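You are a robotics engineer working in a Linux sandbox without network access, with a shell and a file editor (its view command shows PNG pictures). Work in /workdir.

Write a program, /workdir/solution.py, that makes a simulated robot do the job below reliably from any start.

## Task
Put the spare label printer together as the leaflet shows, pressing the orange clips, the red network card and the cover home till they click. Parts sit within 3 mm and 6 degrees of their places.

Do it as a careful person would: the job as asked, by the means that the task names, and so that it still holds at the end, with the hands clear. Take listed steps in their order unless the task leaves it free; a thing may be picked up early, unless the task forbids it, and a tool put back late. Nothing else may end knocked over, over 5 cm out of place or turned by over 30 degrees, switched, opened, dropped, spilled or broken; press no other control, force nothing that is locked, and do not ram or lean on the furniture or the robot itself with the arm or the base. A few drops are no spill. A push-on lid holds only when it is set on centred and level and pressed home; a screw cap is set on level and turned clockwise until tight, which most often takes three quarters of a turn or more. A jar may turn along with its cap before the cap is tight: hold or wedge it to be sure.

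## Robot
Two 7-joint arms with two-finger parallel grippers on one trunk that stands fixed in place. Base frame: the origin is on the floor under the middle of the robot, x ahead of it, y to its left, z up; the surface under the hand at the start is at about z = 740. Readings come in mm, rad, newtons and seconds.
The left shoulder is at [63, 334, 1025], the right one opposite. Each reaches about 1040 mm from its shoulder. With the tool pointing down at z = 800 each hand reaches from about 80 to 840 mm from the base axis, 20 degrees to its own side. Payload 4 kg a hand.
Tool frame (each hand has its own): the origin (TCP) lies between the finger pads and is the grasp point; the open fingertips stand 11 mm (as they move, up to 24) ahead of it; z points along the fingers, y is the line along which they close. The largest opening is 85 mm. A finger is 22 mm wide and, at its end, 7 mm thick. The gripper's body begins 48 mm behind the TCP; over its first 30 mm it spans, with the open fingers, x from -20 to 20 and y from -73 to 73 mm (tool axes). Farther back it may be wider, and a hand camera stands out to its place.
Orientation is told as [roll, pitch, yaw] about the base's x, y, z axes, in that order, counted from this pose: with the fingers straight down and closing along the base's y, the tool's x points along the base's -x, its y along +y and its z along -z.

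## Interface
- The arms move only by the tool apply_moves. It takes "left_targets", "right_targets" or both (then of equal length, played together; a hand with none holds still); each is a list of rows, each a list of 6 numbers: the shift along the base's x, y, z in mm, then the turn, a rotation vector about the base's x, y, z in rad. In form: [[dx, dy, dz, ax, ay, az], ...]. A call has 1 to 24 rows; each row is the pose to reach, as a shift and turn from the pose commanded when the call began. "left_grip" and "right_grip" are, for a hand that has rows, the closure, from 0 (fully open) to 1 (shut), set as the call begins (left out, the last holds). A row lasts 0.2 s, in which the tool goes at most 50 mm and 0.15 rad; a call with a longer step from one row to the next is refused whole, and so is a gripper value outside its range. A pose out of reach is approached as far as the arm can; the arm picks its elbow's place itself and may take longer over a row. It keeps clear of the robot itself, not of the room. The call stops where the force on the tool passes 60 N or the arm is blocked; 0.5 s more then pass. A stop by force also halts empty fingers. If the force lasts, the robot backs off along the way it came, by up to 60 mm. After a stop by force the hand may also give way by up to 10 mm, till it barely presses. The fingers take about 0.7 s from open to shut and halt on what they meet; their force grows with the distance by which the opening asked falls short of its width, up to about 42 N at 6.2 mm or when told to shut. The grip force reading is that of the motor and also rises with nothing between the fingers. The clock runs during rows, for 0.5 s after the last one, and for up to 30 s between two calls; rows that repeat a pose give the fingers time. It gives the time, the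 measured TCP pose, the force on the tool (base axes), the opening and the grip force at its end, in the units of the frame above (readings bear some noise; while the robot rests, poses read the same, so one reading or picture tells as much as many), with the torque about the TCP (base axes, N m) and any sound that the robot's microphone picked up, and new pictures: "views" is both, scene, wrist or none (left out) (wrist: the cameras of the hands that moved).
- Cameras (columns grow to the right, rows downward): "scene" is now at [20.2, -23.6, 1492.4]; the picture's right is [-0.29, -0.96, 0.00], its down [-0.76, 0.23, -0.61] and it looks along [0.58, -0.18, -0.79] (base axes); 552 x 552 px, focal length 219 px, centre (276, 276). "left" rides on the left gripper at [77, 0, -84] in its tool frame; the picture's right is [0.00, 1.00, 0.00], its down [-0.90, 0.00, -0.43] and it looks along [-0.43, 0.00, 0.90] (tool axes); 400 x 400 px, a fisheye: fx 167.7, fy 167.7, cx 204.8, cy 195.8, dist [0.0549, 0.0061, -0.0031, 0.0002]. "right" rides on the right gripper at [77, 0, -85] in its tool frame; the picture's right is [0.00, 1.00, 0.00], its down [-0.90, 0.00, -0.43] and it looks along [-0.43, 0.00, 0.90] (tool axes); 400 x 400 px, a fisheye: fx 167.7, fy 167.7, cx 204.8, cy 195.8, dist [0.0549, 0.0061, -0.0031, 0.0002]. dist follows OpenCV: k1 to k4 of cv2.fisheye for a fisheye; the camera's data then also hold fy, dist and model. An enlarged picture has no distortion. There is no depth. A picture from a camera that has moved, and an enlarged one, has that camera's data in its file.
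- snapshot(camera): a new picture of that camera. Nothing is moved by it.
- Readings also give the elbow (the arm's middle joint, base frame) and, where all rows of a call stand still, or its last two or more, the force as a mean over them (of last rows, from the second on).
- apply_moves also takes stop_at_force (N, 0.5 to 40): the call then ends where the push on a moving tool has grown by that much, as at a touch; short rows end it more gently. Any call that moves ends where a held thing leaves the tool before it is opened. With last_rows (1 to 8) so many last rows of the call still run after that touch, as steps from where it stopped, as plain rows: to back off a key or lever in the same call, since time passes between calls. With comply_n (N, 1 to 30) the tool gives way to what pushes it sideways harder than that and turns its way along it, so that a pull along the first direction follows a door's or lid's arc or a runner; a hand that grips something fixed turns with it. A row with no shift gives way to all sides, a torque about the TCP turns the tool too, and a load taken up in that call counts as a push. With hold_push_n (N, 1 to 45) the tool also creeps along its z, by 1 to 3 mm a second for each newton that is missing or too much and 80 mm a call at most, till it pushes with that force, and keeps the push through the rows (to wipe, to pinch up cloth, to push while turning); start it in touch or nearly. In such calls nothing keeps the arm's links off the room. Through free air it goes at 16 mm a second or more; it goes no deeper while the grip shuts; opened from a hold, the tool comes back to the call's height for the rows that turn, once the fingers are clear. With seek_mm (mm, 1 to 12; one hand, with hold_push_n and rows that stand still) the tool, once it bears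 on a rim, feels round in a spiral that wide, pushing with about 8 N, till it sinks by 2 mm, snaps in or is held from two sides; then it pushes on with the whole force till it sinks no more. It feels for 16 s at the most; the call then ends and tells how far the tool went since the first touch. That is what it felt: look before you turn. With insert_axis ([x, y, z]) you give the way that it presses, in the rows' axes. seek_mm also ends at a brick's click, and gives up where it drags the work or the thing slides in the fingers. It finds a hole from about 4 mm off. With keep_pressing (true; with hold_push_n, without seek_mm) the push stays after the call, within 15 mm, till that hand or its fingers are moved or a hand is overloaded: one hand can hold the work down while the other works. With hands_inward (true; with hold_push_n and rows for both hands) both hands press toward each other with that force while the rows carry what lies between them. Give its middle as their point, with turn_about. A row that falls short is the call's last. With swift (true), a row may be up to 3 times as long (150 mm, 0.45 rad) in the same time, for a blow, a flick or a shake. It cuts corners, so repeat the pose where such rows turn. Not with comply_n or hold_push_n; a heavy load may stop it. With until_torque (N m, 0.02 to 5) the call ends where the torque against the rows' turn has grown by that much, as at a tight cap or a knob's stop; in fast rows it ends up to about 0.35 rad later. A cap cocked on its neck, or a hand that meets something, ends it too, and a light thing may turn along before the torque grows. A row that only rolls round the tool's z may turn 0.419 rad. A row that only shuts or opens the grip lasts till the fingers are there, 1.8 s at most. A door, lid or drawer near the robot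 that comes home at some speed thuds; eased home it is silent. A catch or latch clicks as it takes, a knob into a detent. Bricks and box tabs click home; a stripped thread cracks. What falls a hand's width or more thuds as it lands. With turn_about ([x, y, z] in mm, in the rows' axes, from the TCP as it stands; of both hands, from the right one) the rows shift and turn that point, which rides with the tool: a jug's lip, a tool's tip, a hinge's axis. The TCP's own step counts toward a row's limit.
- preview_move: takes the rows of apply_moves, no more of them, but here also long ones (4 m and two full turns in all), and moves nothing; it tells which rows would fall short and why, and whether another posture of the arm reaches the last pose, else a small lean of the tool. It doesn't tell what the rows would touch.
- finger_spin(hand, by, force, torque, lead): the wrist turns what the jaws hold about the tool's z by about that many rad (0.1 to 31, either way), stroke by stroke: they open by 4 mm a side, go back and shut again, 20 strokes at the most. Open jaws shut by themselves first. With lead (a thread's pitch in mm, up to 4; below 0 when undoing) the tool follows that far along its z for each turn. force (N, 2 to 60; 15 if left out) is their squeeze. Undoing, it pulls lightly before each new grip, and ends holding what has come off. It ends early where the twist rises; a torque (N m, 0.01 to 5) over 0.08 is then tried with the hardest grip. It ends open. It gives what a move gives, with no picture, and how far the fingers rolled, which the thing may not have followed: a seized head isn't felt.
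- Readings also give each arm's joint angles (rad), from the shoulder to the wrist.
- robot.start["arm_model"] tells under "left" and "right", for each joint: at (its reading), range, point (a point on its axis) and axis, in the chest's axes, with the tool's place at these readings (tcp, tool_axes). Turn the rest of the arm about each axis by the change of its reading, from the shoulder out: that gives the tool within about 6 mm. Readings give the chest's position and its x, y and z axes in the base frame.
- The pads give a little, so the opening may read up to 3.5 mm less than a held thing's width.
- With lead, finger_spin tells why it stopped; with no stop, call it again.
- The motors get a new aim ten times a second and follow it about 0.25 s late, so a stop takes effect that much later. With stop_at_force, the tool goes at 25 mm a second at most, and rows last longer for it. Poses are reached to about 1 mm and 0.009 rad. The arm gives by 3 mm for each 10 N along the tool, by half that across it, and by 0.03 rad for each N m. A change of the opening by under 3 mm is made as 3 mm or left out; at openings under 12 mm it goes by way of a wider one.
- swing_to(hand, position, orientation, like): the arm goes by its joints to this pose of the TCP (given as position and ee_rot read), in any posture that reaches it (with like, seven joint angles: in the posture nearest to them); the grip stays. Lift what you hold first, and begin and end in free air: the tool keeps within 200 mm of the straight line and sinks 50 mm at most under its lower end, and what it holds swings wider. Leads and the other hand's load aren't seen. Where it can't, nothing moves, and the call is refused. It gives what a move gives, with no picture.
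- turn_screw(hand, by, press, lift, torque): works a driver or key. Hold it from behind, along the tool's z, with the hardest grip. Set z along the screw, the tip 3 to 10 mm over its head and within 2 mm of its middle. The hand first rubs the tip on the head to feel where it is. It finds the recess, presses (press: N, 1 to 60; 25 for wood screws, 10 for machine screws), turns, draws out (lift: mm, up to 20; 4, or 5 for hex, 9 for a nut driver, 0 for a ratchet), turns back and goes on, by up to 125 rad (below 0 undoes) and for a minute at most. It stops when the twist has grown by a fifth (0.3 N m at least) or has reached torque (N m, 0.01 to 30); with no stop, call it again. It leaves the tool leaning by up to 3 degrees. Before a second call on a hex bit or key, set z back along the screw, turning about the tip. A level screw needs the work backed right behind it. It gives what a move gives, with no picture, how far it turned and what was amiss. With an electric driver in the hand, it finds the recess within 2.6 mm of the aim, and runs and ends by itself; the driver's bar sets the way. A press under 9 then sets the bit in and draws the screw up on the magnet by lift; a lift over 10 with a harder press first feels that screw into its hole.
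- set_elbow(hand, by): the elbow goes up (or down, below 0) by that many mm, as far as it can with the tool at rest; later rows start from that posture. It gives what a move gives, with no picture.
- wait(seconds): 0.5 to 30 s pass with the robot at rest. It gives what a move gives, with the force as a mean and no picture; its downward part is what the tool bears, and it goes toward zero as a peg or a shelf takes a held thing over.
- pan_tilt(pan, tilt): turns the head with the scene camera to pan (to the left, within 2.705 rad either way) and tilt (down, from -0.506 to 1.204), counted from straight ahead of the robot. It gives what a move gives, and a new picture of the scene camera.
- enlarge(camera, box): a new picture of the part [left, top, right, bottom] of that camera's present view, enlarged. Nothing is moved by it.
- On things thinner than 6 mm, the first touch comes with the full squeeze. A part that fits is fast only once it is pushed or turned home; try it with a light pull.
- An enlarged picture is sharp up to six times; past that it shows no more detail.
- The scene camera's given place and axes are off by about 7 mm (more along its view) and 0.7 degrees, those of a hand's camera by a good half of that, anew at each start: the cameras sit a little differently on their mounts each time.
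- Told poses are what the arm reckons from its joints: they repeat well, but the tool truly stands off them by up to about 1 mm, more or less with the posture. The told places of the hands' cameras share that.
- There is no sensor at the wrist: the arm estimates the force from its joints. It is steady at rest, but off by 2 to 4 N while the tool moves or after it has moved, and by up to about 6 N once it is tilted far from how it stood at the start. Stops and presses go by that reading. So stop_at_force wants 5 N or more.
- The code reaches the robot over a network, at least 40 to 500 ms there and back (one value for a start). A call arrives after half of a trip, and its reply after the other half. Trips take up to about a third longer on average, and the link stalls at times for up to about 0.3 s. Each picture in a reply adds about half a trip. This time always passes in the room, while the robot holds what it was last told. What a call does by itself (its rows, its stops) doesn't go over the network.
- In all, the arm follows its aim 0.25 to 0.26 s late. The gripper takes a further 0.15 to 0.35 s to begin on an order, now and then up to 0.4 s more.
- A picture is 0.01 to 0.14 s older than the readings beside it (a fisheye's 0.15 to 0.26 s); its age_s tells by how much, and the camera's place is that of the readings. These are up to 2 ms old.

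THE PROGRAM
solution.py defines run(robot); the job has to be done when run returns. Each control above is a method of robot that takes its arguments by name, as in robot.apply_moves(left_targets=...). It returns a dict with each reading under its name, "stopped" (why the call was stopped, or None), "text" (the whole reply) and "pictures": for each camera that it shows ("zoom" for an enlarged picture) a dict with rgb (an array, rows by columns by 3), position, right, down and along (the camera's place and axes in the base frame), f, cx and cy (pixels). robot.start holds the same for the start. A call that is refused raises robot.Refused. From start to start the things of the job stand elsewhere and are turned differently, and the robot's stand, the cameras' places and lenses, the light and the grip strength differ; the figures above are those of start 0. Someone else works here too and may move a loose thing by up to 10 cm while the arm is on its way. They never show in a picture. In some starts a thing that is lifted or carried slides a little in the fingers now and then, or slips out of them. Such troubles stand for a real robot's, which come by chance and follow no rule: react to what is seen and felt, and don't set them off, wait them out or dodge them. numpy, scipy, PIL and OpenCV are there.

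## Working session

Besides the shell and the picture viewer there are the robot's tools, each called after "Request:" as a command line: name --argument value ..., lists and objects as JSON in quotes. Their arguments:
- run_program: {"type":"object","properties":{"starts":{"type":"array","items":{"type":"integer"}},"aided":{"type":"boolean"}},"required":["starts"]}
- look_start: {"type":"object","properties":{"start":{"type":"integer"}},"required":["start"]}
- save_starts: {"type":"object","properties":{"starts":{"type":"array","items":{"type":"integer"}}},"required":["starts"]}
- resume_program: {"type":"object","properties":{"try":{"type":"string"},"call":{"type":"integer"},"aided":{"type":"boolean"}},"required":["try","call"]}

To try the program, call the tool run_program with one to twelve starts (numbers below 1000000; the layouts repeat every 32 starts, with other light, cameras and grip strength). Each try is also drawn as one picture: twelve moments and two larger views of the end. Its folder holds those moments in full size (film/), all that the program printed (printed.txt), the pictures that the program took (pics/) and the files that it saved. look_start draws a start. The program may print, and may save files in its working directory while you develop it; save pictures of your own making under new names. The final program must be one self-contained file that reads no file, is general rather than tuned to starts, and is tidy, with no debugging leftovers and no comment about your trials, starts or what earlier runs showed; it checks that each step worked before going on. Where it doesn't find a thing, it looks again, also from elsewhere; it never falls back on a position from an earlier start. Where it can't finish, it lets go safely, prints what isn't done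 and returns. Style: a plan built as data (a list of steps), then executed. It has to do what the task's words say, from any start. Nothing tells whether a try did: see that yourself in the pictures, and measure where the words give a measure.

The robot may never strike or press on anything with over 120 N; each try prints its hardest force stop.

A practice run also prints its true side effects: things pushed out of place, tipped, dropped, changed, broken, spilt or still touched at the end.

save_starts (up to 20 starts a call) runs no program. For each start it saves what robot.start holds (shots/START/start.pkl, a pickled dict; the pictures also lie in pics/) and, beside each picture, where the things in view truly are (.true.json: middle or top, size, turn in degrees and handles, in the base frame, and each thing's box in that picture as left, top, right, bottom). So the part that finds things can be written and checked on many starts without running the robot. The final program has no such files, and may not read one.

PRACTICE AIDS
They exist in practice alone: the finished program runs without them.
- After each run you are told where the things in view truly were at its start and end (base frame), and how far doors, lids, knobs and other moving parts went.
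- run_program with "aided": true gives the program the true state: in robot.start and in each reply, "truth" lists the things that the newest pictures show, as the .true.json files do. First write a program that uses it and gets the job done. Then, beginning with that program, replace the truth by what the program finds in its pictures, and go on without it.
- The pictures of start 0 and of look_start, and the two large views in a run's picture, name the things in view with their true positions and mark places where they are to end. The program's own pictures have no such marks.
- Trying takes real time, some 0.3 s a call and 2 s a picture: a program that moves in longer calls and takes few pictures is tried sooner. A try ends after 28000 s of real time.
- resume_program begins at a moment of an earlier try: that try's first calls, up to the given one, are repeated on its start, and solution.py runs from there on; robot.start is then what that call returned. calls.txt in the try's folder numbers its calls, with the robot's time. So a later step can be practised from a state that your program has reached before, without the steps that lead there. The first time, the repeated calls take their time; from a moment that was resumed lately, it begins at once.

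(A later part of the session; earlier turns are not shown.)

```bash
cd /workdir; cat src/a_geom.py src/c2_kinds.py src/d_arm.py
```

```text
import copy
import functools
import itertools
from collections import Counter, namedtuple

import cv2
import numpy as np
from scipy import ndimage
from scipy.spatial import cKDTree
from scipy.spatial.transform import Rotation

# ---------------------------------------------------------------------------
# Geometry: poses are 4 x 4 matrices, lengths are in mm
# ---------------------------------------------------------------------------
UP = np.array([0.0, 0.0, 1.0])
HAND_DOWN = np.diag([-1.0, 1.0, -1.0])


def rot(vector):
    return Rotation.from_rotvec(np.array(vector, float)).as_matrix()


def rotvec(matrix):
    return Rotation.from_matrix(matrix).as_rotvec()


def rot_x(degrees):
    return rot([np.radians(degrees), 0, 0])


def rot_y(degrees):
    return rot([0, np.radians(degrees), 0])


def rot_z(degrees):
    return rot([0, 0, np.radians(degrees)])


def pose(position=(0, 0, 0), rotation=None):
    matrix = np.eye(4)
    matrix[:3, 3] = position
    if rotation is not None:
        matrix[:3, :3] = rotation
    return matrix


def inv(frame):
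    return pose(-frame[:3, :3].T @ frame[:3, 3], frame[:3, :3].T)


def carry(frame, points):
    return np.asarray(points, float) @ frame[:3, :3].T + frame[:3, 3]


def shifted(frame, by):
    return pose(frame[:3, 3] + by, frame[:3, :3])


def unit(vectors):
    return vectors / np.maximum(np.linalg.norm(vectors, axis=-1, keepdims=True), 1e-9)


def gap(a, b):
    """The distance (mm) and the angle (degrees) between two poses."""
    return (np.linalg.norm(a[:3, 3] - b[:3, 3]),
            np.degrees(np.linalg.norm(rotvec(a[:3, :3] @ b[:3, :3].T))))


def heading(vector):
    return np.degrees(np.arctan2(vector[1], vector[0]))


def between(a, b, share):
    turn = rot(share * rotvec(b[:3, :3] @ a[:3, :3].T))
    return pose(a[:3, 3] + share * (b[:3, 3] - a[:3, 3]), turn @ a[:3, :3])


# ---------------------------------------------------------------------------
# Shapes: unions of convex prisms
# ---------------------------------------------------------------------------
class Prism:
    """A convex outline drawn out along one axis; a rounded one has no lengthwise edges."""

    def __init__(self, colour, outline, axis, low, high, rounded=False):
        outline = np.array(outline, float)
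        count = len(outline)
        across = [i for i in range(3) if i != axis]
        corners = np.zeros((2, count, 3))
        corners[:, :, across] = outline
        corners[0, :, axis], corners[1, :, axis] = sorted((low, high))
        along = np.eye(3)[axis]
        sides = unit(np.cross(np.roll(corners[0], -1, 0) - corners[0], along))
        sides *= np.sign(sides[0] @ (corners[0, 0] - corners[0].mean(0)))
        self.colour, self.rounded = colour, rounded
        self.corners = corners.reshape(-1, 3)
        self.normals = np.vstack([sides, -along, along])
        self.offsets = (self.normals @ self.corners.T).max(1)
        self.faces = [corners[[0, 0, 1, 1], [i, (i + 1) % count, (i + 1) % count, i]]
                      for i in range(count)] + [corners[0], corners[1]]
        self.edges = []
        for i in range(count):
            j = (i + 1) % count
            self.edges.append((corners[0, i], corners[0, j], sides[i], -along, False))
            self.edges.append((corners[1, i], corners[1, j], sides[i], along, False))
            self.edges.append((corners[0, j], corners[1, j], sides[i], sides[j], rounded))


def box(colour, x, y, z):
    return Prism(colour, [(x[0], y[0]), (x[1], y[0]), (x[1], y[1]), (x[0], y[1])], 2, *z)


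def rod(colour, axis, centre, radius, span, sides=16):
    angles = (np.arange(sides) + 0.5) * 2 * np.pi / sides
    outline = np.c_[np.cos(angles), np.sin(angles)] * radius * (1 + 3.3 / sides ** 2) + centre
    return Prism(colour, outline, axis, *span, rounded=True)


def half(size, middle=0.0):
    return middle - size / 2, middle + size / 2


class Shape:
    """Prisms, with points sampled along their edges and over their surface."""

    def __init__(self, prisms, edge_step=2.0, skin_step=3.0):
        self.prisms = prisms
        self.corners = np.vstack([p.corners for p in prisms])
        self.low, self.high = self.corners.min(0), self.corners.max(0)
        self.middle = (self.low + self.high) / 2
        self.radius = float(np.linalg.norm(self.corners - self.middle, axis=1).max())
        rows = []
        for index, prism in enumerate(prisms):
            for a, b, first, second, outline_only in prism.edges:
                length = np.linalg.norm(b - a)
                count = max(1, round(length / edge_step)) if length > 0.7 else 0
                for share in (np.arange(count) + 0.5) / max(count, 1):
                    rows.append(np.r_[a + share * (b - a), (b - a) / length, first, second, outline_only, index])
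        rows = np.array(rows)
        rows = rows[self.real_edges(rows[:, :3], rows[:, 6:9], rows[:, 9:12], rows[:, 13].astype(int))]
        self.edge_points, self.edge_ways = rows[:, :3], rows[:, 3:6]
        self.edge_normals = rows[:, 6:9], rows[:, 9:12]
        self.outline_only, self.edge_prism = rows[:, 12] > 0, rows[:, 13].astype(int)
        skin = [np.c_[points, np.tile(np.r_[normal, index, area], (len(points), 1))]
                for index, prism in enumerate(prisms)
                for face, normal in zip(prism.faces, prism.normals)
                for points, area in [face_points(face, normal, prism, skin_step)]]
        skin = np.vstack(skin)
        skin = skin[self.distance(skin[:, :3] + 0.02 * skin[:, 3:6]) > 0]
        self.skin, self.skin_normals, self.skin_areas = skin[:, :3], skin[:, 3:6], skin[:, 7]
        self.skin_colours = np.array([prisms[int(i)].colour for i in skin[:, 6]])

    def real_edges(self, points, first, second, owners):
        """Which edge points are neither buried nor on a flush joint between prisms of one colour."""
        colours = np.array([p.colour for p in self.prisms] + [""])
        probes = []
        for way in (first + second, first - second, second - first):
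            spots = points + 0.1 * unit(way)
            inside = np.array([(spots @ p.normals.T - p.offsets).max(1) < 0 for p in self.prisms])
            probes.append(colours[np.where(inside.any(0), inside.argmax(0), -1)])
        out, left, right = (probe != "" for probe in probes)
        flush = ~out & (left != right) & (np.where(left, probes[1], probes[2]) == colours[owners])
        return ~(flush | (out & left & right) | (out & ((first * second).sum(1) > 0.8)))

    def distance(self, points):
        """How far points lie outside (a lower bound; negative inside)."""
        return np.min([(points @ p.normals.T - p.offsets).max(1) for p in self.prisms], axis=0)

    def hides(self, eye, points, slack=0.6):
        """Which of the points the shape hides from the eye."""
        rays = points - eye
        reach = 1 - slack / np.linalg.norm(rays, axis=1)
        hidden = np.zeros(len(points), bool)
        for prism in self.prisms:
            rate = prism.normals @ rays.T
            rate[np.abs(rate) < 1e-9] = 1e-9
            where = (prism.offsets - 0.02 - prism.normals @ eye)[:, None] / rate
            enter = np.where(rate < 0, where, 0).max(0)
            hidden |= enter < np.minimum(np.where(rate > 0, where, 1).min(0), reach)
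        return hidden

    def visible_edges(self, eye):
        rays = eye - self.edge_points
        first, second = ((n * rays).sum(1) > 0 for n in self.edge_normals)
        chosen = np.flatnonzero(np.where(self.outline_only, first != second, first | second))
        return chosen[~self.hides(eye, self.edge_points[chosen])]


def face_points(face, normal, prism, step):
    """A grid of points on one face of a prism, and the area that each stands for."""
    u = unit(face[1] - face[0])
    v = np.cross(normal, u)
    ticks, area = [], 1.0
    for way in (u, v):
        low, high = ((face - face[0]) @ way).min(), ((face - face[0]) @ way).max()
        count = max(1, round((high - low) / step)) if high - low > 0.7 else 0
        ticks.append(low + (np.arange(count) + 0.5) * (high - low) / max(count, 1))
        area *= (high - low) / max(count, 1)
    points = face[0] + (ticks[0][:, None, None] * u + ticks[1][None, :, None] * v).reshape(-1, 3)
    return points[(points @ prism.normals.T - prism.offsets).max(1) < 1e-3], area


# ---------------------------------------------------------------------------
# What is known of each kind of thing
# ---------------------------------------------------------------------------
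BENCH = 740.0
X, Y, Z = np.eye(3)
HALF_TURN = [np.eye(3), rot_z(180)]
NO_TURN = [np.eye(3)]

# marks: the colours that give it away; rests: which of its axes may point up, the usual one first;
# turns: the turns that leave it the same; grips: (closing axis, spans of the block that the pads may take)
Kind = namedtuple("Kind", "name shape marks rests turns grips")
KINDS = {kind.name: kind for kind in (
    Kind("leaflet", LEAFLET, ("pale",), [Z], NO_TURN, []),
    Kind("base", BASE, ("pale", "dark"), [Z], NO_TURN, []),
    Kind("board", BOARD, ("wood",), [Z], NO_TURN, []),
    Kind("cover", COVER, ("teal",), [Z], HALF_TURN,
         [(1, (half(54), half(16), (46, 62))), (0, (half(54), half(16), (46, 62)))]),
    Kind("roll", ROLL, ("pale",), [Z, X], [rot_x(spin) @ flip for spin in range(0, 360, 15) for flip in HALF_TURN],
         [(0, (half(52), half(40), half(44))), (1, (half(52), half(58), half(8))), (2, (half(52), half(8), half(58)))]),
    Kind("guide", GUIDE, ("blue",), [Z, X, (-0.973, 0, -0.231), Y, -Y], NO_TURN,
         [(1, ((-8, -2), half(60), (0, 42))), (0, ((-8, -2), half(50), (16, 54))), (2, ((-8, -2), half(36), (0, 54)))]),
    Kind("card", CARD, ("red",), [X, Z, -Z, Y], HALF_TURN,
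         [(axis, (half(12), half(36), (0, 52))) for axis in (1, 0, 2)]),
    Kind("head", HEAD, ("green",), [Z, -Z, (0, 0.577, -0.817), (0, -0.79, -0.613)], NO_TURN,
         [(axis, (half(44), half(16, 5), (6, 21.4))) for axis in (1, 0)] + [(0, (half(60), (-25, 9), (0, 6)))]),
    Kind("clip", CLIP, ("orange",), [Z, -Z, X, Y], HALF_TURN,
         [(axis, (half(20), half(29), (0, 17))) for axis in (0, 1, 2)]),
    Kind("roller", ROLLER, ("dark",), [Z], NO_TURN, [(1, (half(70), half(16), half(8)))]),
    Kind("battery", BATTERY, ("dark",), [Z, X, Y, -Z], HALF_TURN,
         [(axis, (half(18), half(50), (0, 55.5))) for axis in (1, 0, 2)]),
    Kind("bar", BAR, ("dark", "pale"), [Z, Y, -Z], HALF_TURN,
         [(axis, (half(88), half(10), (0, 28))) for axis in (1, 2)]))}


class Thing:
    def __init__(self, kind, frame):
        self.kind, self.shape, self.frame = kind, kind.shape, frame
        self.seated = False

    @property
    def middle(self):
        return carry(self.frame, self.shape.middle)


def upright(up):
    """The smallest turn that brings a direction to point up."""
    axis = np.cross(up, UP)
    angle = np.arctan2(np.linalg.norm(axis), up[2])
    return rot(angle * (unit(axis) if np.linalg.norm(axis) > 1e-6 else X))


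def resting(shape, turn, place, level):
    """The pose with this turn that has the shape's middle over a place and its lowest point at a level."""
    origin = np.r_[place[:2], 0] - turn @ shape.middle
    origin[2] = level - (shape.corners @ turn[2]).min()
    return pose(origin, turn)


# ---------------------------------------------------------------------------
# One arm with its gripper and camera
# ---------------------------------------------------------------------------
FULL_OPENING = 85.0
ROW_MM, ROW_RAD = 45.0, 0.14


class Trouble(Exception):
    """A step went wrong; the message says what was seen or felt."""


class Arm:
    def __init__(self, robot, side):
        self.robot, self.side = robot, side
        self.reading = robot.start
        self.sounds, self.moved = "", False
        self.mount = np.eye(4)
        self.wide_picture = robot.start["pictures"][side]
        self.bench, self.load = None, None
        self.camera_on_tool = inv(self.tool) @ View(self.wide_picture).told
        model = robot.start["arm_model"][side]
        points = np.array(model["point"] + [model["tcp"]]) + robot.start["chest position"]
        self.shoulder = np.r_[points[0, :2], points[1, 2]]
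        self.lengths = np.linalg.norm(np.diff(points[[1, 3, 5, 7]], axis=0), axis=1)
        self.limits = np.array(model["range"])
        self.signs, turned = np.zeros(7), np.eye(3)
        for joint, (axis, angle) in enumerate(zip(np.array(model["axis"]), model["at"])):
            self.signs[joint] = np.sign((turned.T @ axis)[1 if joint % 2 else 2])
            turned = rot(axis * angle) @ turned
        self.tool_at_zero = turned.T @ self.tool[:3, :3]

    # -- readings ----------------------------------------------------------
    @property
    def tool(self):
        turn = Rotation.from_euler("xyz", self.reading[self.side + "_ee_rot"]).as_matrix()
        return pose(self.reading[self.side + "_position"], turn @ HAND_DOWN)

    @property
    def opening(self):
        return self.reading[self.side + "_opening"]

    @property
    def force(self):
        return np.array(self.reading.get(self.side + "_mean force", self.reading[self.side + "_wrist_force"]))

    def call(self, control, **arguments):
        self.reading, self.moved = getattr(self.robot, control)(**arguments), control != "wait"
        self.sounds += str(self.reading.get("heard", ""))
        if "left the tool" in (self.reading["stopped"] or "") and self.load:
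            raise Trouble(f"the {self.load.thing.kind.name} slipped out of the fingers")
        return self.reading["stopped"]

    # -- reach ---------------------------------------------------------------
    def posture(self, tools):
        """Joint angles, elbow up, for an array of tool poses; NaN where the wrist is too far."""
        upper, fore, hand = self.lengths
        wrist = tools[:, :3, 3] - hand * tools[:, :3, 2] - self.shoulder
        span = np.linalg.norm(wrist, axis=1)
        with np.errstate(invalid="ignore"):
            elbow = np.arccos((span ** 2 - upper ** 2 - fore ** 2) / (2 * upper * fore))
        swing = np.arctan2(wrist[:, 1], wrist[:, 0])
        lean = np.arccos(wrist[:, 2] / span) - np.arctan2(fore * np.sin(elbow), upper + fore * np.cos(elbow))
        forearm = Rotation.from_euler("ZY", np.c_[swing, np.nan_to_num(lean + elbow)]).as_matrix()
        rest = forearm.transpose(0, 2, 1) @ tools[:, :3, :3] @ self.tool_at_zero.T
        return self.signs * np.c_[swing, lean, 0 * swing, elbow, np.arctan2(rest[:, 1, 2], rest[:, 0, 2]),
                                  np.arccos(np.clip(rest[:, 2, 2], -1, 1)), np.arctan2(rest[:, 2, 1], -rest[:, 2, 0])]

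    def ease(self, tools):
        """How far (rad) the joints stay inside their comfortable range; negative out of reach."""
        joints = self.posture(np.reshape(tools, (-1, 4, 4)))
        room = np.minimum(joints - self.limits[:, 0], self.limits[:, 1] - joints) - [1, 0.2, 0, 0.15, 1.2, 0.1, 0.25]
        room[:, 5] = np.minimum(room[:, 5], np.abs(joints[:, 5]) - 0.15)
        return np.nan_to_num(room.min(1), nan=-1.0)

    def polar(self, tool):
        """A pose as bearing, radius and height about the shoulder, the hand's lean, and its spin."""
        offset = tool[:3, 3] - self.shoulder
        bearing = heading(offset)
        local = rot_z(-bearing) @ tool[:3, :3]
        axis = np.cross(-UP, local[:, 2])
        lean = unit(axis) * np.arctan2(np.linalg.norm(axis), -local[2, 2])
        spin = heading(rot(-lean) @ local[:, 0])
        joint = np.degrees(self.posture(tool[None])[0, 6] * self.signs[6])
        if abs(spin + joint) > 180:
            spin -= 360 * np.sign(spin + joint)
        return np.r_[bearing, np.hypot(*offset[:2]), tool[2, 3], lean[:2], spin]

    def from_polar(self, numbers):
        bearing, radius, height, lean_x, lean_y, spin = numbers
        turn = rot_z(bearing) @ rot([lean_x, lean_y, 0]) @ rot_z(spin + 180) @ HAND_DOWN
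        return pose(rot_z(bearing) @ [radius, 0, height] + self.shoulder * [1, 1, 0], turn)

    def arc(self, start, end):
        """Poses from start to end round the shoulder, the wrist turning the way that its stops allow."""
        a, b = self.polar(start), self.polar(end)
        length = np.abs(b - a) @ [0.2, 0.02, 0.02, 7, 7, 0.13]
        return [self.from_polar(a + (b - a) * share) for share in np.linspace(0, 1, int(length) + 3)[1:]]

    # -- moves -----------------------------------------------------------------
    def follow(self, path, step=ROW_MM, turn=ROW_RAD, rest=1, **options):
        """Move the tool through the poses; gives the reason if it was stopped."""
        poses = [self.tool]
        for target in path:
            start = poses[-1]
            distance, angle = gap(start, target)
            count = max(1, int(np.ceil(max(distance / step, np.radians(angle) / turn))))
            poses += [between(start, target, (i + 1) / count) for i in range(count)]
        poses += [poses[-1]] * rest
        for first in range(0, len(poses) - 1, 24):
            origin = poses[first]
            rows = [np.r_[p[:3, 3] - origin[:3, 3], rotvec(p[:3, :3] @ origin[:3, :3].T)].tolist()
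                    for p in poses[first + 1:first + 25]]
            stopped = self.call("apply_moves", **{self.side + "_targets": rows}, **options)
            if stopped:
                return stopped
        return None

    def swing(self, tool):
        angles = Rotation.from_matrix(tool[:3, :3] @ HAND_DOWN).as_euler("xyz")
        return self.call("swing_to", hand=self.side, position=tool[:3, 3].tolist(), orientation=angles.tolist(),
                         like=self.posture(tool[None])[0].tolist())

    def set_fingers(self, opening):
        closure = float(np.clip(1 - opening / FULL_OPENING, 0, 1))
        return self.call("apply_moves", **{self.side + "_targets": [[0.0] * 6], self.side + "_grip": closure})

    def press(self, force, **options):
        """Push straight down with this force."""
        return self.call("apply_moves", **{self.side + "_targets": [[0.0] * 6] * 12},
                         hold_push_n=force, insert_axis=[0, 0, -1], **options)

    # -- camera ----------------------------------------------------------------
    def enlarge(self, frame_box):
        """An enlarged picture, taken at rest; the camera's place is reckoned from the tool's."""
        if self.moved:
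            self.call("wait", seconds=0.5)
        view = View(self.robot.enlarge(camera=self.side, box=list(map(float, frame_box)))["pictures"]["zoom"], self.mount)
        view.told[:3, 3] = carry(self.tool, self.camera_on_tool[:3, 3])
        view.tool, view.bench = self.tool, self.bench
        view.screens = [(hand_shape(round(self.opening), False), self.tool)]
        return view

    def pixels_of(self, points, tool=None):
        """Where points fall in the camera's wide picture, with the tool here or at the given pose."""
        camera = (self.tool if tool is None else tool) @ self.camera_on_tool @ self.mount
        return View(self.wide_picture).pixels(carry(inv(camera), points))

    def close_up(self, points, margin=6):
        """An enlarged picture that holds the points."""
        pixels = self.pixels_of(points)
        low = np.clip(pixels.min(0) - margin, 35, 310)
        high = np.clip(pixels.max(0) + margin, low + 30, 350)
        return self.enlarge([*low, *high])
```

```bash
cd /workdir; cat src/e_plan.py src/g_work.py
```

```text
# ---------------------------------------------------------------------------
# Choosing grasps, places and routes
# ---------------------------------------------------------------------------
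BACK_OFF = 70.0
CRUISE = BENCH + 78
LEAST_ROOM = 0.7
STEEPEST = 62.0

# tool: the tool's pose in the part's frame; openings: for coming in to take it, and for letting it go
Move = namedtuple("Move", "cost arm tool width openings goal")


def cloud_of(things):
    """Points all over the things."""
    return np.vstack([np.zeros((0, 3))]
                     + [carry(t.frame, np.vstack([t.shape.skin, t.shape.edge_points])) for t in things])


def clearance(shape, frame, cloud, limit=10.0):
    """The room between a shape and the cloud or the bench, up to a limit."""
    corners = carry(frame, shape.corners)
    near = cloud
    for axis in (2, 0, 1):
        near = near[np.abs(near[:, axis] - corners[:, axis].min() - np.ptp(corners[:, axis]) / 2)
                    < np.ptp(corners[:, axis]) / 2 + limit]
    near = carry(inv(frame), near)
    near = near[np.all((near > shape.low - limit) & (near < shape.high + limit), axis=1)]
    return min(shape.distance(near).min(initial=limit), corners[:, 2].min() - BENCH)


def lowest(shape, frame):
    return (shape.corners @ frame[2, :3]).min() + frame[2, 3]


def backed(tool, distance=BACK_OFF):
    return tool @ pose((0, 0, -distance))


@functools.lru_cache(maxsize=None)
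def grasps_of(name):
    """The ways to take a part: tool poses in its frame, widths, the middles of the pads' contact, and costs."""
    kind, rows = KINDS[name], []
    for axis, spans in kind.grips:
        width, closing = spans[axis][1] - spans[axis][0], np.eye(3)[axis]
        face = np.array(list(itertools.product(*(
            [np.mean(span)] if i == axis else np.arange(span[0] + 0.5, span[1]) for i, span in enumerate(spans)))))
        for angle in range(0, 360, 15):
            along = rot(np.radians(angle) * closing) @ np.eye(3)[axis - 1]
            turn = np.c_[np.cross(closing, along), closing, along]
            across, middle, depth = (face @ turn).T
            for bite, offset in itertools.product(np.r_[6:16, 16:43:2], range(-16, 17, 4)):
                tip, side = depth.min() + bite, across.mean() + offset
                touched = face[(np.abs(across - side) < 11) & (depth < tip) & (depth > tip - 37)]
                if len(touched) > 40:
                    tool = pose(turn @ [side, middle[0], tip - fingertip(width)], turn)
                    cost = 250 / len(touched) + 0.03 * abs(offset) + 0.04 * max(bite - 22, 0)
                    rows += [(tool @ pose(rotation=flip), width, touched.mean(0), cost) for flip in HALF_TURN]
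    return [np.array(column) for column in zip(*rows)]


def finger_room(tool, width, own, others, slacks):
    """The best (room, opening) for fingers that come and go along the tool and rise with the part."""
    closed = hand_shape(round(width))
    most = min(clearance(closed, tool, others), 6)
    if most <= LEAST_ROOM:
        return most, width
    best, both = (0.0, width), np.vstack([own, others])
    for slack in slacks:
        opening = min(round(width + 2 * slack), round(FULL_OPENING))
        room = min(most, 0.8 * slack)
        for distance in (0, 12, 28, 48, BACK_OFF):
            if room > max(best[0], LEAST_ROOM):
                room = min(room, clearance(hand_shape(opening), backed(tool, distance), both))
        best = max(best, (room, opening))
    for rise in (15, 40, BACK_OFF):
        if best[0] > LEAST_ROOM:
            best = min(best, (clearance(closed, shifted(tool, rise * UP), others), best[1]))
    return best


def handiness(arm, tools):
    """The cost of working at these tool poses; infinite where the arm can't come in and lift."""
    raised = tools.copy()
    raised[:, 2, 3] += BACK_OFF
    ease = np.min([arm.ease(frames) for frames in (tools, backed(tools), raised)], axis=0)
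    return np.where(ease > 0, 3 * np.maximum(0.3 - ease, 0), np.inf)


def stance(frames, grasps, per_degree, steepest):
    """For part poses by grasps: the cost of the hand's lean and of holding the part off its middle."""
    tools, widths, levers = grasps
    lean = np.degrees(np.arccos(np.clip(-frames[:, 2, :3] @ tools[:, :3, 2].T, -1, 1)))
    lever = np.sqrt(np.maximum((levers ** 2).sum(1) - (frames[:, 2, :3] @ levers.T) ** 2, 0))
    corners = np.array([[x, y, 1] for x in (-11, 11) for y in (-1, 1)])[:, None] * np.c_[
        np.ones_like(widths), widths / 2 + 9, fingertip(widths)]
    tips = np.einsum("gij,cgj->cgi", tools[:, :3, :3], corners) + tools[:, :3, 3]
    height = np.min([frames[:, 2, :3] @ tip.T for tip in tips], axis=0) + frames[:, 2, 3:] - BENCH
    cost = per_degree * lean + 0.05 * lever + 4 / np.clip(height, 0.1, 6) - 4 / 6
    return np.where((lean < steepest) & (height > 1.2), cost, np.inf)


def best_move(arm, thing, goals, goal_costs, others, fitting):
    """The best way for an arm to carry a thing to one of the goal poses, or None."""
    tools, widths, centres, costs = grasps_of(thing.kind.name)
    grasps = tools, widths, centres - thing.shape.middle
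    costs = costs + stance(thing.frame[None], grasps, 0.02, STEEPEST)[0]
    usable = np.flatnonzero(np.isfinite(costs))
    costs[usable] += handiness(arm, thing.frame @ tools[usable])
    _, firsts, alike = np.unique(goals[:, 2].round(3), axis=0, return_index=True, return_inverse=True)
    put_costs = stance(goals[firsts], grasps, *((0.1, 20) if fitting else (0.02, STEEPEST)))
    bounds = costs + np.min([row + goal_costs[alike.ravel() == i].min() for i, row in enumerate(put_costs)], axis=0)
    points, best = cloud_of([Thing(thing.kind, np.eye(4))]), Move(np.inf, *[None] * 5)
    for index in np.argsort(bounds)[:2500]:
        if bounds[index] + 1 >= best.cost:
            break
        tool, width, taking = tools[index], widths[index], None
        totals = costs[index] + put_costs[alike.ravel(), index] + goal_costs + handiness(arm, goals @ tool)
        for choice in np.argsort(totals)[:3]:
            cost, goal = totals[choice], goals[choice]
            if cost + 1 >= best.cost:
                break
            room, release = finger_room(goal @ tool, width, carry(goal, points), others, (5, 2.5))
            cost += 2 / room if room > LEAST_ROOM else np.inf
            if cost + 0.5 < best.cost:
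                taking = taking or finger_room(thing.frame @ tool, width, carry(thing.frame, points), others, (9, 6, 3.5))
                cost += 3 / taking[0] if taking[0] > LEAST_ROOM else np.inf
                if cost < best.cost:
                    best = Move(cost, arm, tool, width, (taking[1], release), goal)
    return best if best.arm else None


def within_reach(arm, tool):
    """The pose, drawn toward the shoulder if it is too far."""
    wrist = backed(tool, arm.lengths[2])[:3, 3] - arm.shoulder
    spare = np.sqrt(max((0.99 * arm.lengths[:2].sum()) ** 2 - wrist[2] ** 2, 0)) - np.linalg.norm(wrist[:2])
    return shifted(tool, unit(wrist * [1, 1, 0]) * min(spare, 0))


def route(arm, target, cloud, load=None):
    """Poses that lead to the target, over and round what stands on the bench; load is (shape, pose in the tool)."""
    bodies = [(hand_shape(round(arm.opening)), np.eye(4))] + [load] * (load is not None)

    def room(tool):
        return min(clearance(shape, tool @ place, cloud, 15) for shape, place in bodies)

    def raised(tool, extra, inward):
        rise = max(CRUISE + extra - min(lowest(shape, tool @ place) for shape, place in bodies), 0)
        return within_reach(arm, shifted(tool, rise * UP + inward * unit((arm.shoulder - tool[:3, 3]) * [1, 1, 0])))

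    needed = min(room(arm.tool), room(target), 14) - 1
    for inward, extra in itertools.product((0, 60, 140), (0, 30, 60, 110)):
        start, end = raised(arm.tool, extra, 0), raised(target, extra, 0)
        middle = arm.arc(raised(start, extra, inward), raised(end, extra, inward))
        path = [start, raised(start, extra, inward), *(raised(tool, extra, 0) for tool in middle), end, target]
        if all(room(between(a, b, share)) > needed for a, b in zip([arm.tool] + path, path)
               for share in np.linspace(1, 0, int(gap(a, b)[0] / 30) + 1, endpoint=False)):
            return path
    raise Trouble("there is no free way for the hand")


def resting_goals(thing, area, cloud, shoulder):
    """Free resting poses for a thing that suit the arm at this shoulder, and their costs; upright is best."""
    inland = cv2.erode(area.astype(np.uint8), np.ones((45, 45), np.uint8), borderValue=0)
    places = AREA_LOW + CELL * 10 * np.argwhere(inland[::10, ::10])
    room = cKDTree(cloud[:, :2]).query(places)[0] - thing.shape.radius
    places, room = places[room > 15], room[room > 15]
    costs = (np.linalg.norm(places - thing.middle[:2], axis=1) / 500 + 40 / np.minimum(room, 90)
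             + (np.linalg.norm(places - shoulder[:2], axis=1) / 120 - 4) ** 2)
    ups = {tuple(sign * np.array(up)): 0 for up in thing.kind.rests for sign in (1, -1) if sign > 0 or up[2] == 0}
    level = max(ups, key=lambda up: thing.frame[2, :3] @ up)
    ups = {up: 5 * (1 - up[2]) for up in ups if up[2] > 0.9 or up == level or max(np.abs(up[:2])) > 0.99}
    goals = [(resting(thing.shape, rot_z(yaw) @ upright(np.array(up)), places[i], BENCH), costs[i] + extra)
             for up, extra in ups.items() for i in np.argsort(costs)[:20] for yaw in range(0, 360, 30)]
    if not goals:
        raise Trouble("the bench has no free place")
    return tuple(map(np.array, zip(*goals)))


# ---------------------------------------------------------------------------
# The handling
# ---------------------------------------------------------------------------
TOUCH = 7.0
ATTEMPTS = 12


class Fitter:
    def __init__(self, robot, plan):
        self.right, self.left = Arm(robot, "right"), Arm(robot, "left")
        self.bench = Bench(self.right, Counter(step.kind for step in plan))
        self.refused = robot.Refused

    # -- small moves -------------------------------------------------------------
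    @staticmethod
    def creep(arm, target, step=3.0, force=TOUCH):
        """A short straight move that ends at a touch; tells whether it did."""
        return arm.follow([target], step, 0.03, stop_at_force=force) is not None

    @staticmethod
    def align(arm, target):
        for _ in range(3):
            if max(gap(arm.tool, target)) > 0.15:
                arm.follow([target], 4, 0.03, 3)

    def park(self, arm):
        target = arm.from_polar(PARKED[arm.side])
        if gap(arm.tool, target)[0] > 20:
            self.bench.travel(arm, target)

    def check_load(self, arm):
        """See that the thing is still held, and where the camera allows it, how."""
        if arm.opening < arm.load.width - 3:
            raise Trouble(f"the {arm.load.thing.kind.name} is no longer in the fingers")
        if arm is self.bench.arm:
            self.bench.sight_load()

    # -- taking and leaving --------------------------------------------------------
    def pick(self, thing, move):
        """Take the thing up; gives False, with the hand clear, if it lies otherwise than was planned for."""
        arm, planned, views = move.arm, thing.frame, []
        self.bench.travel(arm, backed(planned @ move.tool))
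        arm.set_fingers(move.openings[0])
        for distance in (BACK_OFF, 25):
            if self.creep(arm, backed(thing.frame @ move.tool, distance), 5):
                raise Trouble(f"the fingers met something above the {thing.kind.name}")
            if arm is self.bench.arm:
                self.bench.sight(thing, views)
            if max(gap(thing.frame @ move.tool, planned @ move.tool)) > 5:
                arm.follow([backed(arm.tool, BACK_OFF - distance)], 10)
                return False
        grasp = thing.frame @ move.tool
        self.align(arm, backed(grasp, 25))
        if self.creep(arm, grasp) and gap(arm.tool, grasp)[0] > 2:
            raise Trouble(f"the fingers met something beside the {thing.kind.name}")
        place = inv(arm.tool) @ thing.frame
        place[1, 3] = inv(move.tool)[1, 3]
        arm.set_fingers(0)
        if abs(arm.opening - move.width + 0.5) > 3:
            message = f"the fingers shut to {arm.opening:.0f} mm on the {thing.kind.name}"
            arm.set_fingers(move.openings[0])
            raise Trouble(message)
        arm.load = Load(thing, place, arm.opening)
        if self.creep(arm, shifted(arm.tool, 20 * UP), 5, 15):
            self.let_go(arm, move.openings[0])
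            raise Trouble(f"the {thing.kind.name} is caught")
        arm.follow([shifted(arm.tool, 30 * UP)], 15)
        self.check_load(arm)
        return True

    @staticmethod
    def let_go(arm, opening):
        arm.load.thing.frame, arm.load = arm.tool @ arm.load.place, None
        arm.set_fingers(opening)
        arm.follow([backed(arm.tool, 24)], 4, rest=0)
        arm.follow([backed(arm.tool, BACK_OFF - 24)], 20)

    def set_down(self, arm, goal, opening, look=True):
        thing = arm.load.thing
        self.bench.travel(arm, shifted(goal, 40 * UP) @ inv(arm.load.place))
        if look:
            self.check_load(arm)
            self.align(arm, shifted(goal, 40 * UP) @ inv(arm.load.place))
        if not self.creep(arm, shifted(goal, 8 * UP) @ inv(arm.load.place), 4):
            self.creep(arm, shifted(goal, -6 * UP) @ inv(arm.load.place), 1.0)
        note("down", thing, 0, arm.tool @ arm.load.place, goal)
        self.let_go(arm, opening)
        thing.frame = goal

    def stow(self, arm):
        """Put what the hand holds down on a free place, as it is held."""
        thing, place, width = arm.load
        goals, costs = resting_goals(thing, self.bench.area, self.bench.cloud(thing), self.right.shoulder)
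        tools = goals @ inv(place)
        best = np.argmin(costs + handiness(arm, tools) + 20 * (1 + tools[:, 2, 2]) ** 2)
        self.set_down(arm, goals[best], width + 10, look=False)

    def recover(self):
        """After a mishap: empty the hands safely and get them clear."""
        for arm in (self.right, self.left):
            arm.call("wait", seconds=1.0)
            if arm.load and arm.opening < arm.load.width - 3:
                arm.load = None
            if arm.load:
                self.stow(arm)
            elif arm.tool[2, 3] < CRUISE + 20:
                self.creep(arm, backed(arm.tool, 40), 5, 15)
        self.park(self.left)

    # -- fitting -------------------------------------------------------------------
    def insert(self, step, move):
        """Lower the held part into its place and let go of it; gives its pose in the printer."""
        arm, bench = self.right, self.bench
        thing, place = arm.load.thing, inv(bench.base.frame) @ move.goal

        def above(height):
            return shifted(bench.base.frame @ place, height * UP) @ inv(arm.load.place)

        def aim(height):
            self.check_load(arm)
            if not aside:
                bench.sight_base(carry(bench.base.frame, place[:3, 3]))
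            room = clearance(hand_shape(move.openings[1]), above(0), bench.cloud(thing))
            if room < 0.2 or gap(above(0), move.goal @ move.tool)[1] > 20:
                raise Trouble(f"the {thing.kind.name} has shifted too far in the fingers")
            self.align(arm, above(height))

        def is_down():
            return (arm.tool - above(0))[2, 3] < np.clip(step.sink / 2, 2, 3.5)

        high = max(CRUISE + 8 - lowest(thing.shape, move.goal), step.sink + 20)
        aside = 75 * (thing.kind.name == "cover")
        for attempt in range(3):
            if attempt:
                self.creep(arm, shifted(arm.tool, (above(high) - arm.tool)[2, 3] * UP), 5, 15)
            if aside:
                bench.travel(arm, above(high) @ pose(-aside * X))
                self.check_load(arm)
                bench.sight_base(carry(above(0), [aside, 0, 80]))
            if aside or not attempt:
                bench.travel(arm, above(high))
            aim(high)
            if self.creep(arm, above(step.sink + 5), 5):
                raise Trouble(f"the {thing.kind.name} met something on its way in")
            aim(step.sink + 5)
            self.creep(arm, above(-4), 1.5)
            note("in", thing, 0, arm.tool @ arm.load.place, bench.base.frame @ place)
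            if attempt and not is_down():
                arm.press(12, seek_mm=3)
                note("seek", thing, 0, arm.tool @ arm.load.place, bench.base.frame @ place)
            if is_down():
                break
        else:
            raise Trouble(f"the {thing.kind.name} does not go in")
        for force in (30, 42) * step.clicks:
            if not self.clicked():
                arm.press(force)
                note("pressed " + arm.sounds, thing, 0, arm.tool @ arm.load.place, bench.base.frame @ place)
        self.let_go(arm, move.openings[1])
        return place

    def clicked(self):
        return "snap" in self.right.sounds or "click" in self.right.sounds

    def press_home(self, thing):
        """Press on the top of a part with the shut fingers."""
        arm = self.right
        top = carry(thing.frame, [0, 0, thing.shape.high[2]])
        numbers = arm.polar(pose(top + fingertip(0) * UP, HAND_DOWN))
        tool = arm.from_polar(np.r_[numbers[:5], 0])
        self.bench.travel(arm, backed(tool, 30))
        arm.set_fingers(0)
        self.creep(arm, backed(tool, -4), 1.5)
        arm.press(40)
        arm.follow([backed(tool, 30)], 6)

    def finish(self, step, thing, place):
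        """Tells whether the part sits in its place, and has clicked there if it should."""
        if not self.bench.inspect(thing, place):
            return False
        if step.clicks and not self.clicked():
            self.press_home(thing)
            return self.clicked() and self.bench.inspect(thing, place)
        return True

    def choose(self, step):
        """The best next move for a step: straight into the printer, or else to a handier place."""
        bench, loose = self.bench, self.bench.loose(step.kind)
        if not loose:
            raise Trouble(f"no {step.kind} is in view")
        loose.sort(key=lambda thing: np.linalg.norm(thing.middle - carry(bench.base.frame, step.place[:3, 3])))
        for thing in loose:
            goals = np.array([bench.base.frame @ step.place @ pose(rotation=turn) for turn in thing.kind.turns])
            move = best_move(self.right, thing, goals, np.zeros(len(goals)), bench.cloud(thing), True)
            if move:
                return thing, move, True
        for arm, thing in itertools.product((self.right, self.left), loose):
            cloud = bench.cloud(thing)
            move = best_move(arm, thing, *resting_goals(thing, bench.area, cloud, self.right.shoulder), cloud, False)
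            if move:
                return thing, move, False
        raise Trouble(f"the {step.kind} can't be taken where it lies")

    def advance(self, step):
        """One move toward the end of a step; tells whether the step is done."""
        home = self.bench.base.frame @ step.place
        for thing in self.bench.loose(step.kind):
            if max(misfit(thing.kind, thing.frame, home)) < 2 and self.finish(step, thing, step.place):
                thing.seated = True
                return True
        thing, move, fitting = self.choose(step)
        print(step.label, "direct" if fitting else "via", move.arm.side, round(move.cost, 1), move.width, move.openings)
        if move.arm is self.left:
            self.park(self.right)
        if self.pick(thing, move):
            if fitting:
                thing.seated = self.finish(step, thing, self.insert(step, move))
            else:
                self.set_down(move.arm, move.goal, move.openings[1])
        self.park(self.left)
        return thing.seated

    def perform(self, step):
        """Work at a step until it is seen to be done; tells whether it is."""
        self.right.sounds, troubled = "", False
        for _ in range(ATTEMPTS):
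            try:
                if troubled:
                    self.recover()
                if troubled or not self.bench.base:
                    self.bench.survey(step.kind if troubled else None)
                troubled = False
                if self.advance(step):
                    return True
            except (Trouble, self.refused) as trouble:
                print(f"{step.label}: {trouble}")
                troubled = True
        return False


PLAN = [Step("platen roller", "roller", pose((0, -54.1, 31.5)), 16, False),
        Step("left clip", "clip", pose((-46, -54.1, 40.7)), 4, True),
        Step("right clip", "clip", pose((46, -54.1, 40.7)), 4, True),
        Step("print head", "head", pose((0, -37.07, 40)), 15, False),
        Step("peel bar", "bar", pose((0, -92, 12)), 30, False),
        Step("label roll", "roll", pose((0, 50, 51.7)), 10, False),
        Step("left guide", "guide", pose((-36.5, 50, 12), rot_z(180)), 8.2, False),
        Step("right guide", "guide", pose((36.5, 50, 12)), 8.2, False),
        Step("network card", "card", pose((-62, 50, 12)), 17.2, True),
        Step("battery", "battery", pose((62, 50, 12)), 23.2, False),
        Step("cover", "cover", pose((0, 12.5, 43)), 7.4, True)]


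def run(robot):
    fitter = Fitter(robot, PLAN)
    fitter.left.swing(fitter.left.from_polar(PARKED["left"]))
    fitter.right.swing(fitter.right.from_polar(SURVEY[0]))
    for index, step in enumerate(PLAN):
        if not fitter.perform(step):
            print("Not done:", ", ".join(step.label for step in PLAN[index:]))
            break
    else:
        print("The printer is put together.")
    fitter.recover()
    fitter.park(fitter.right)
```

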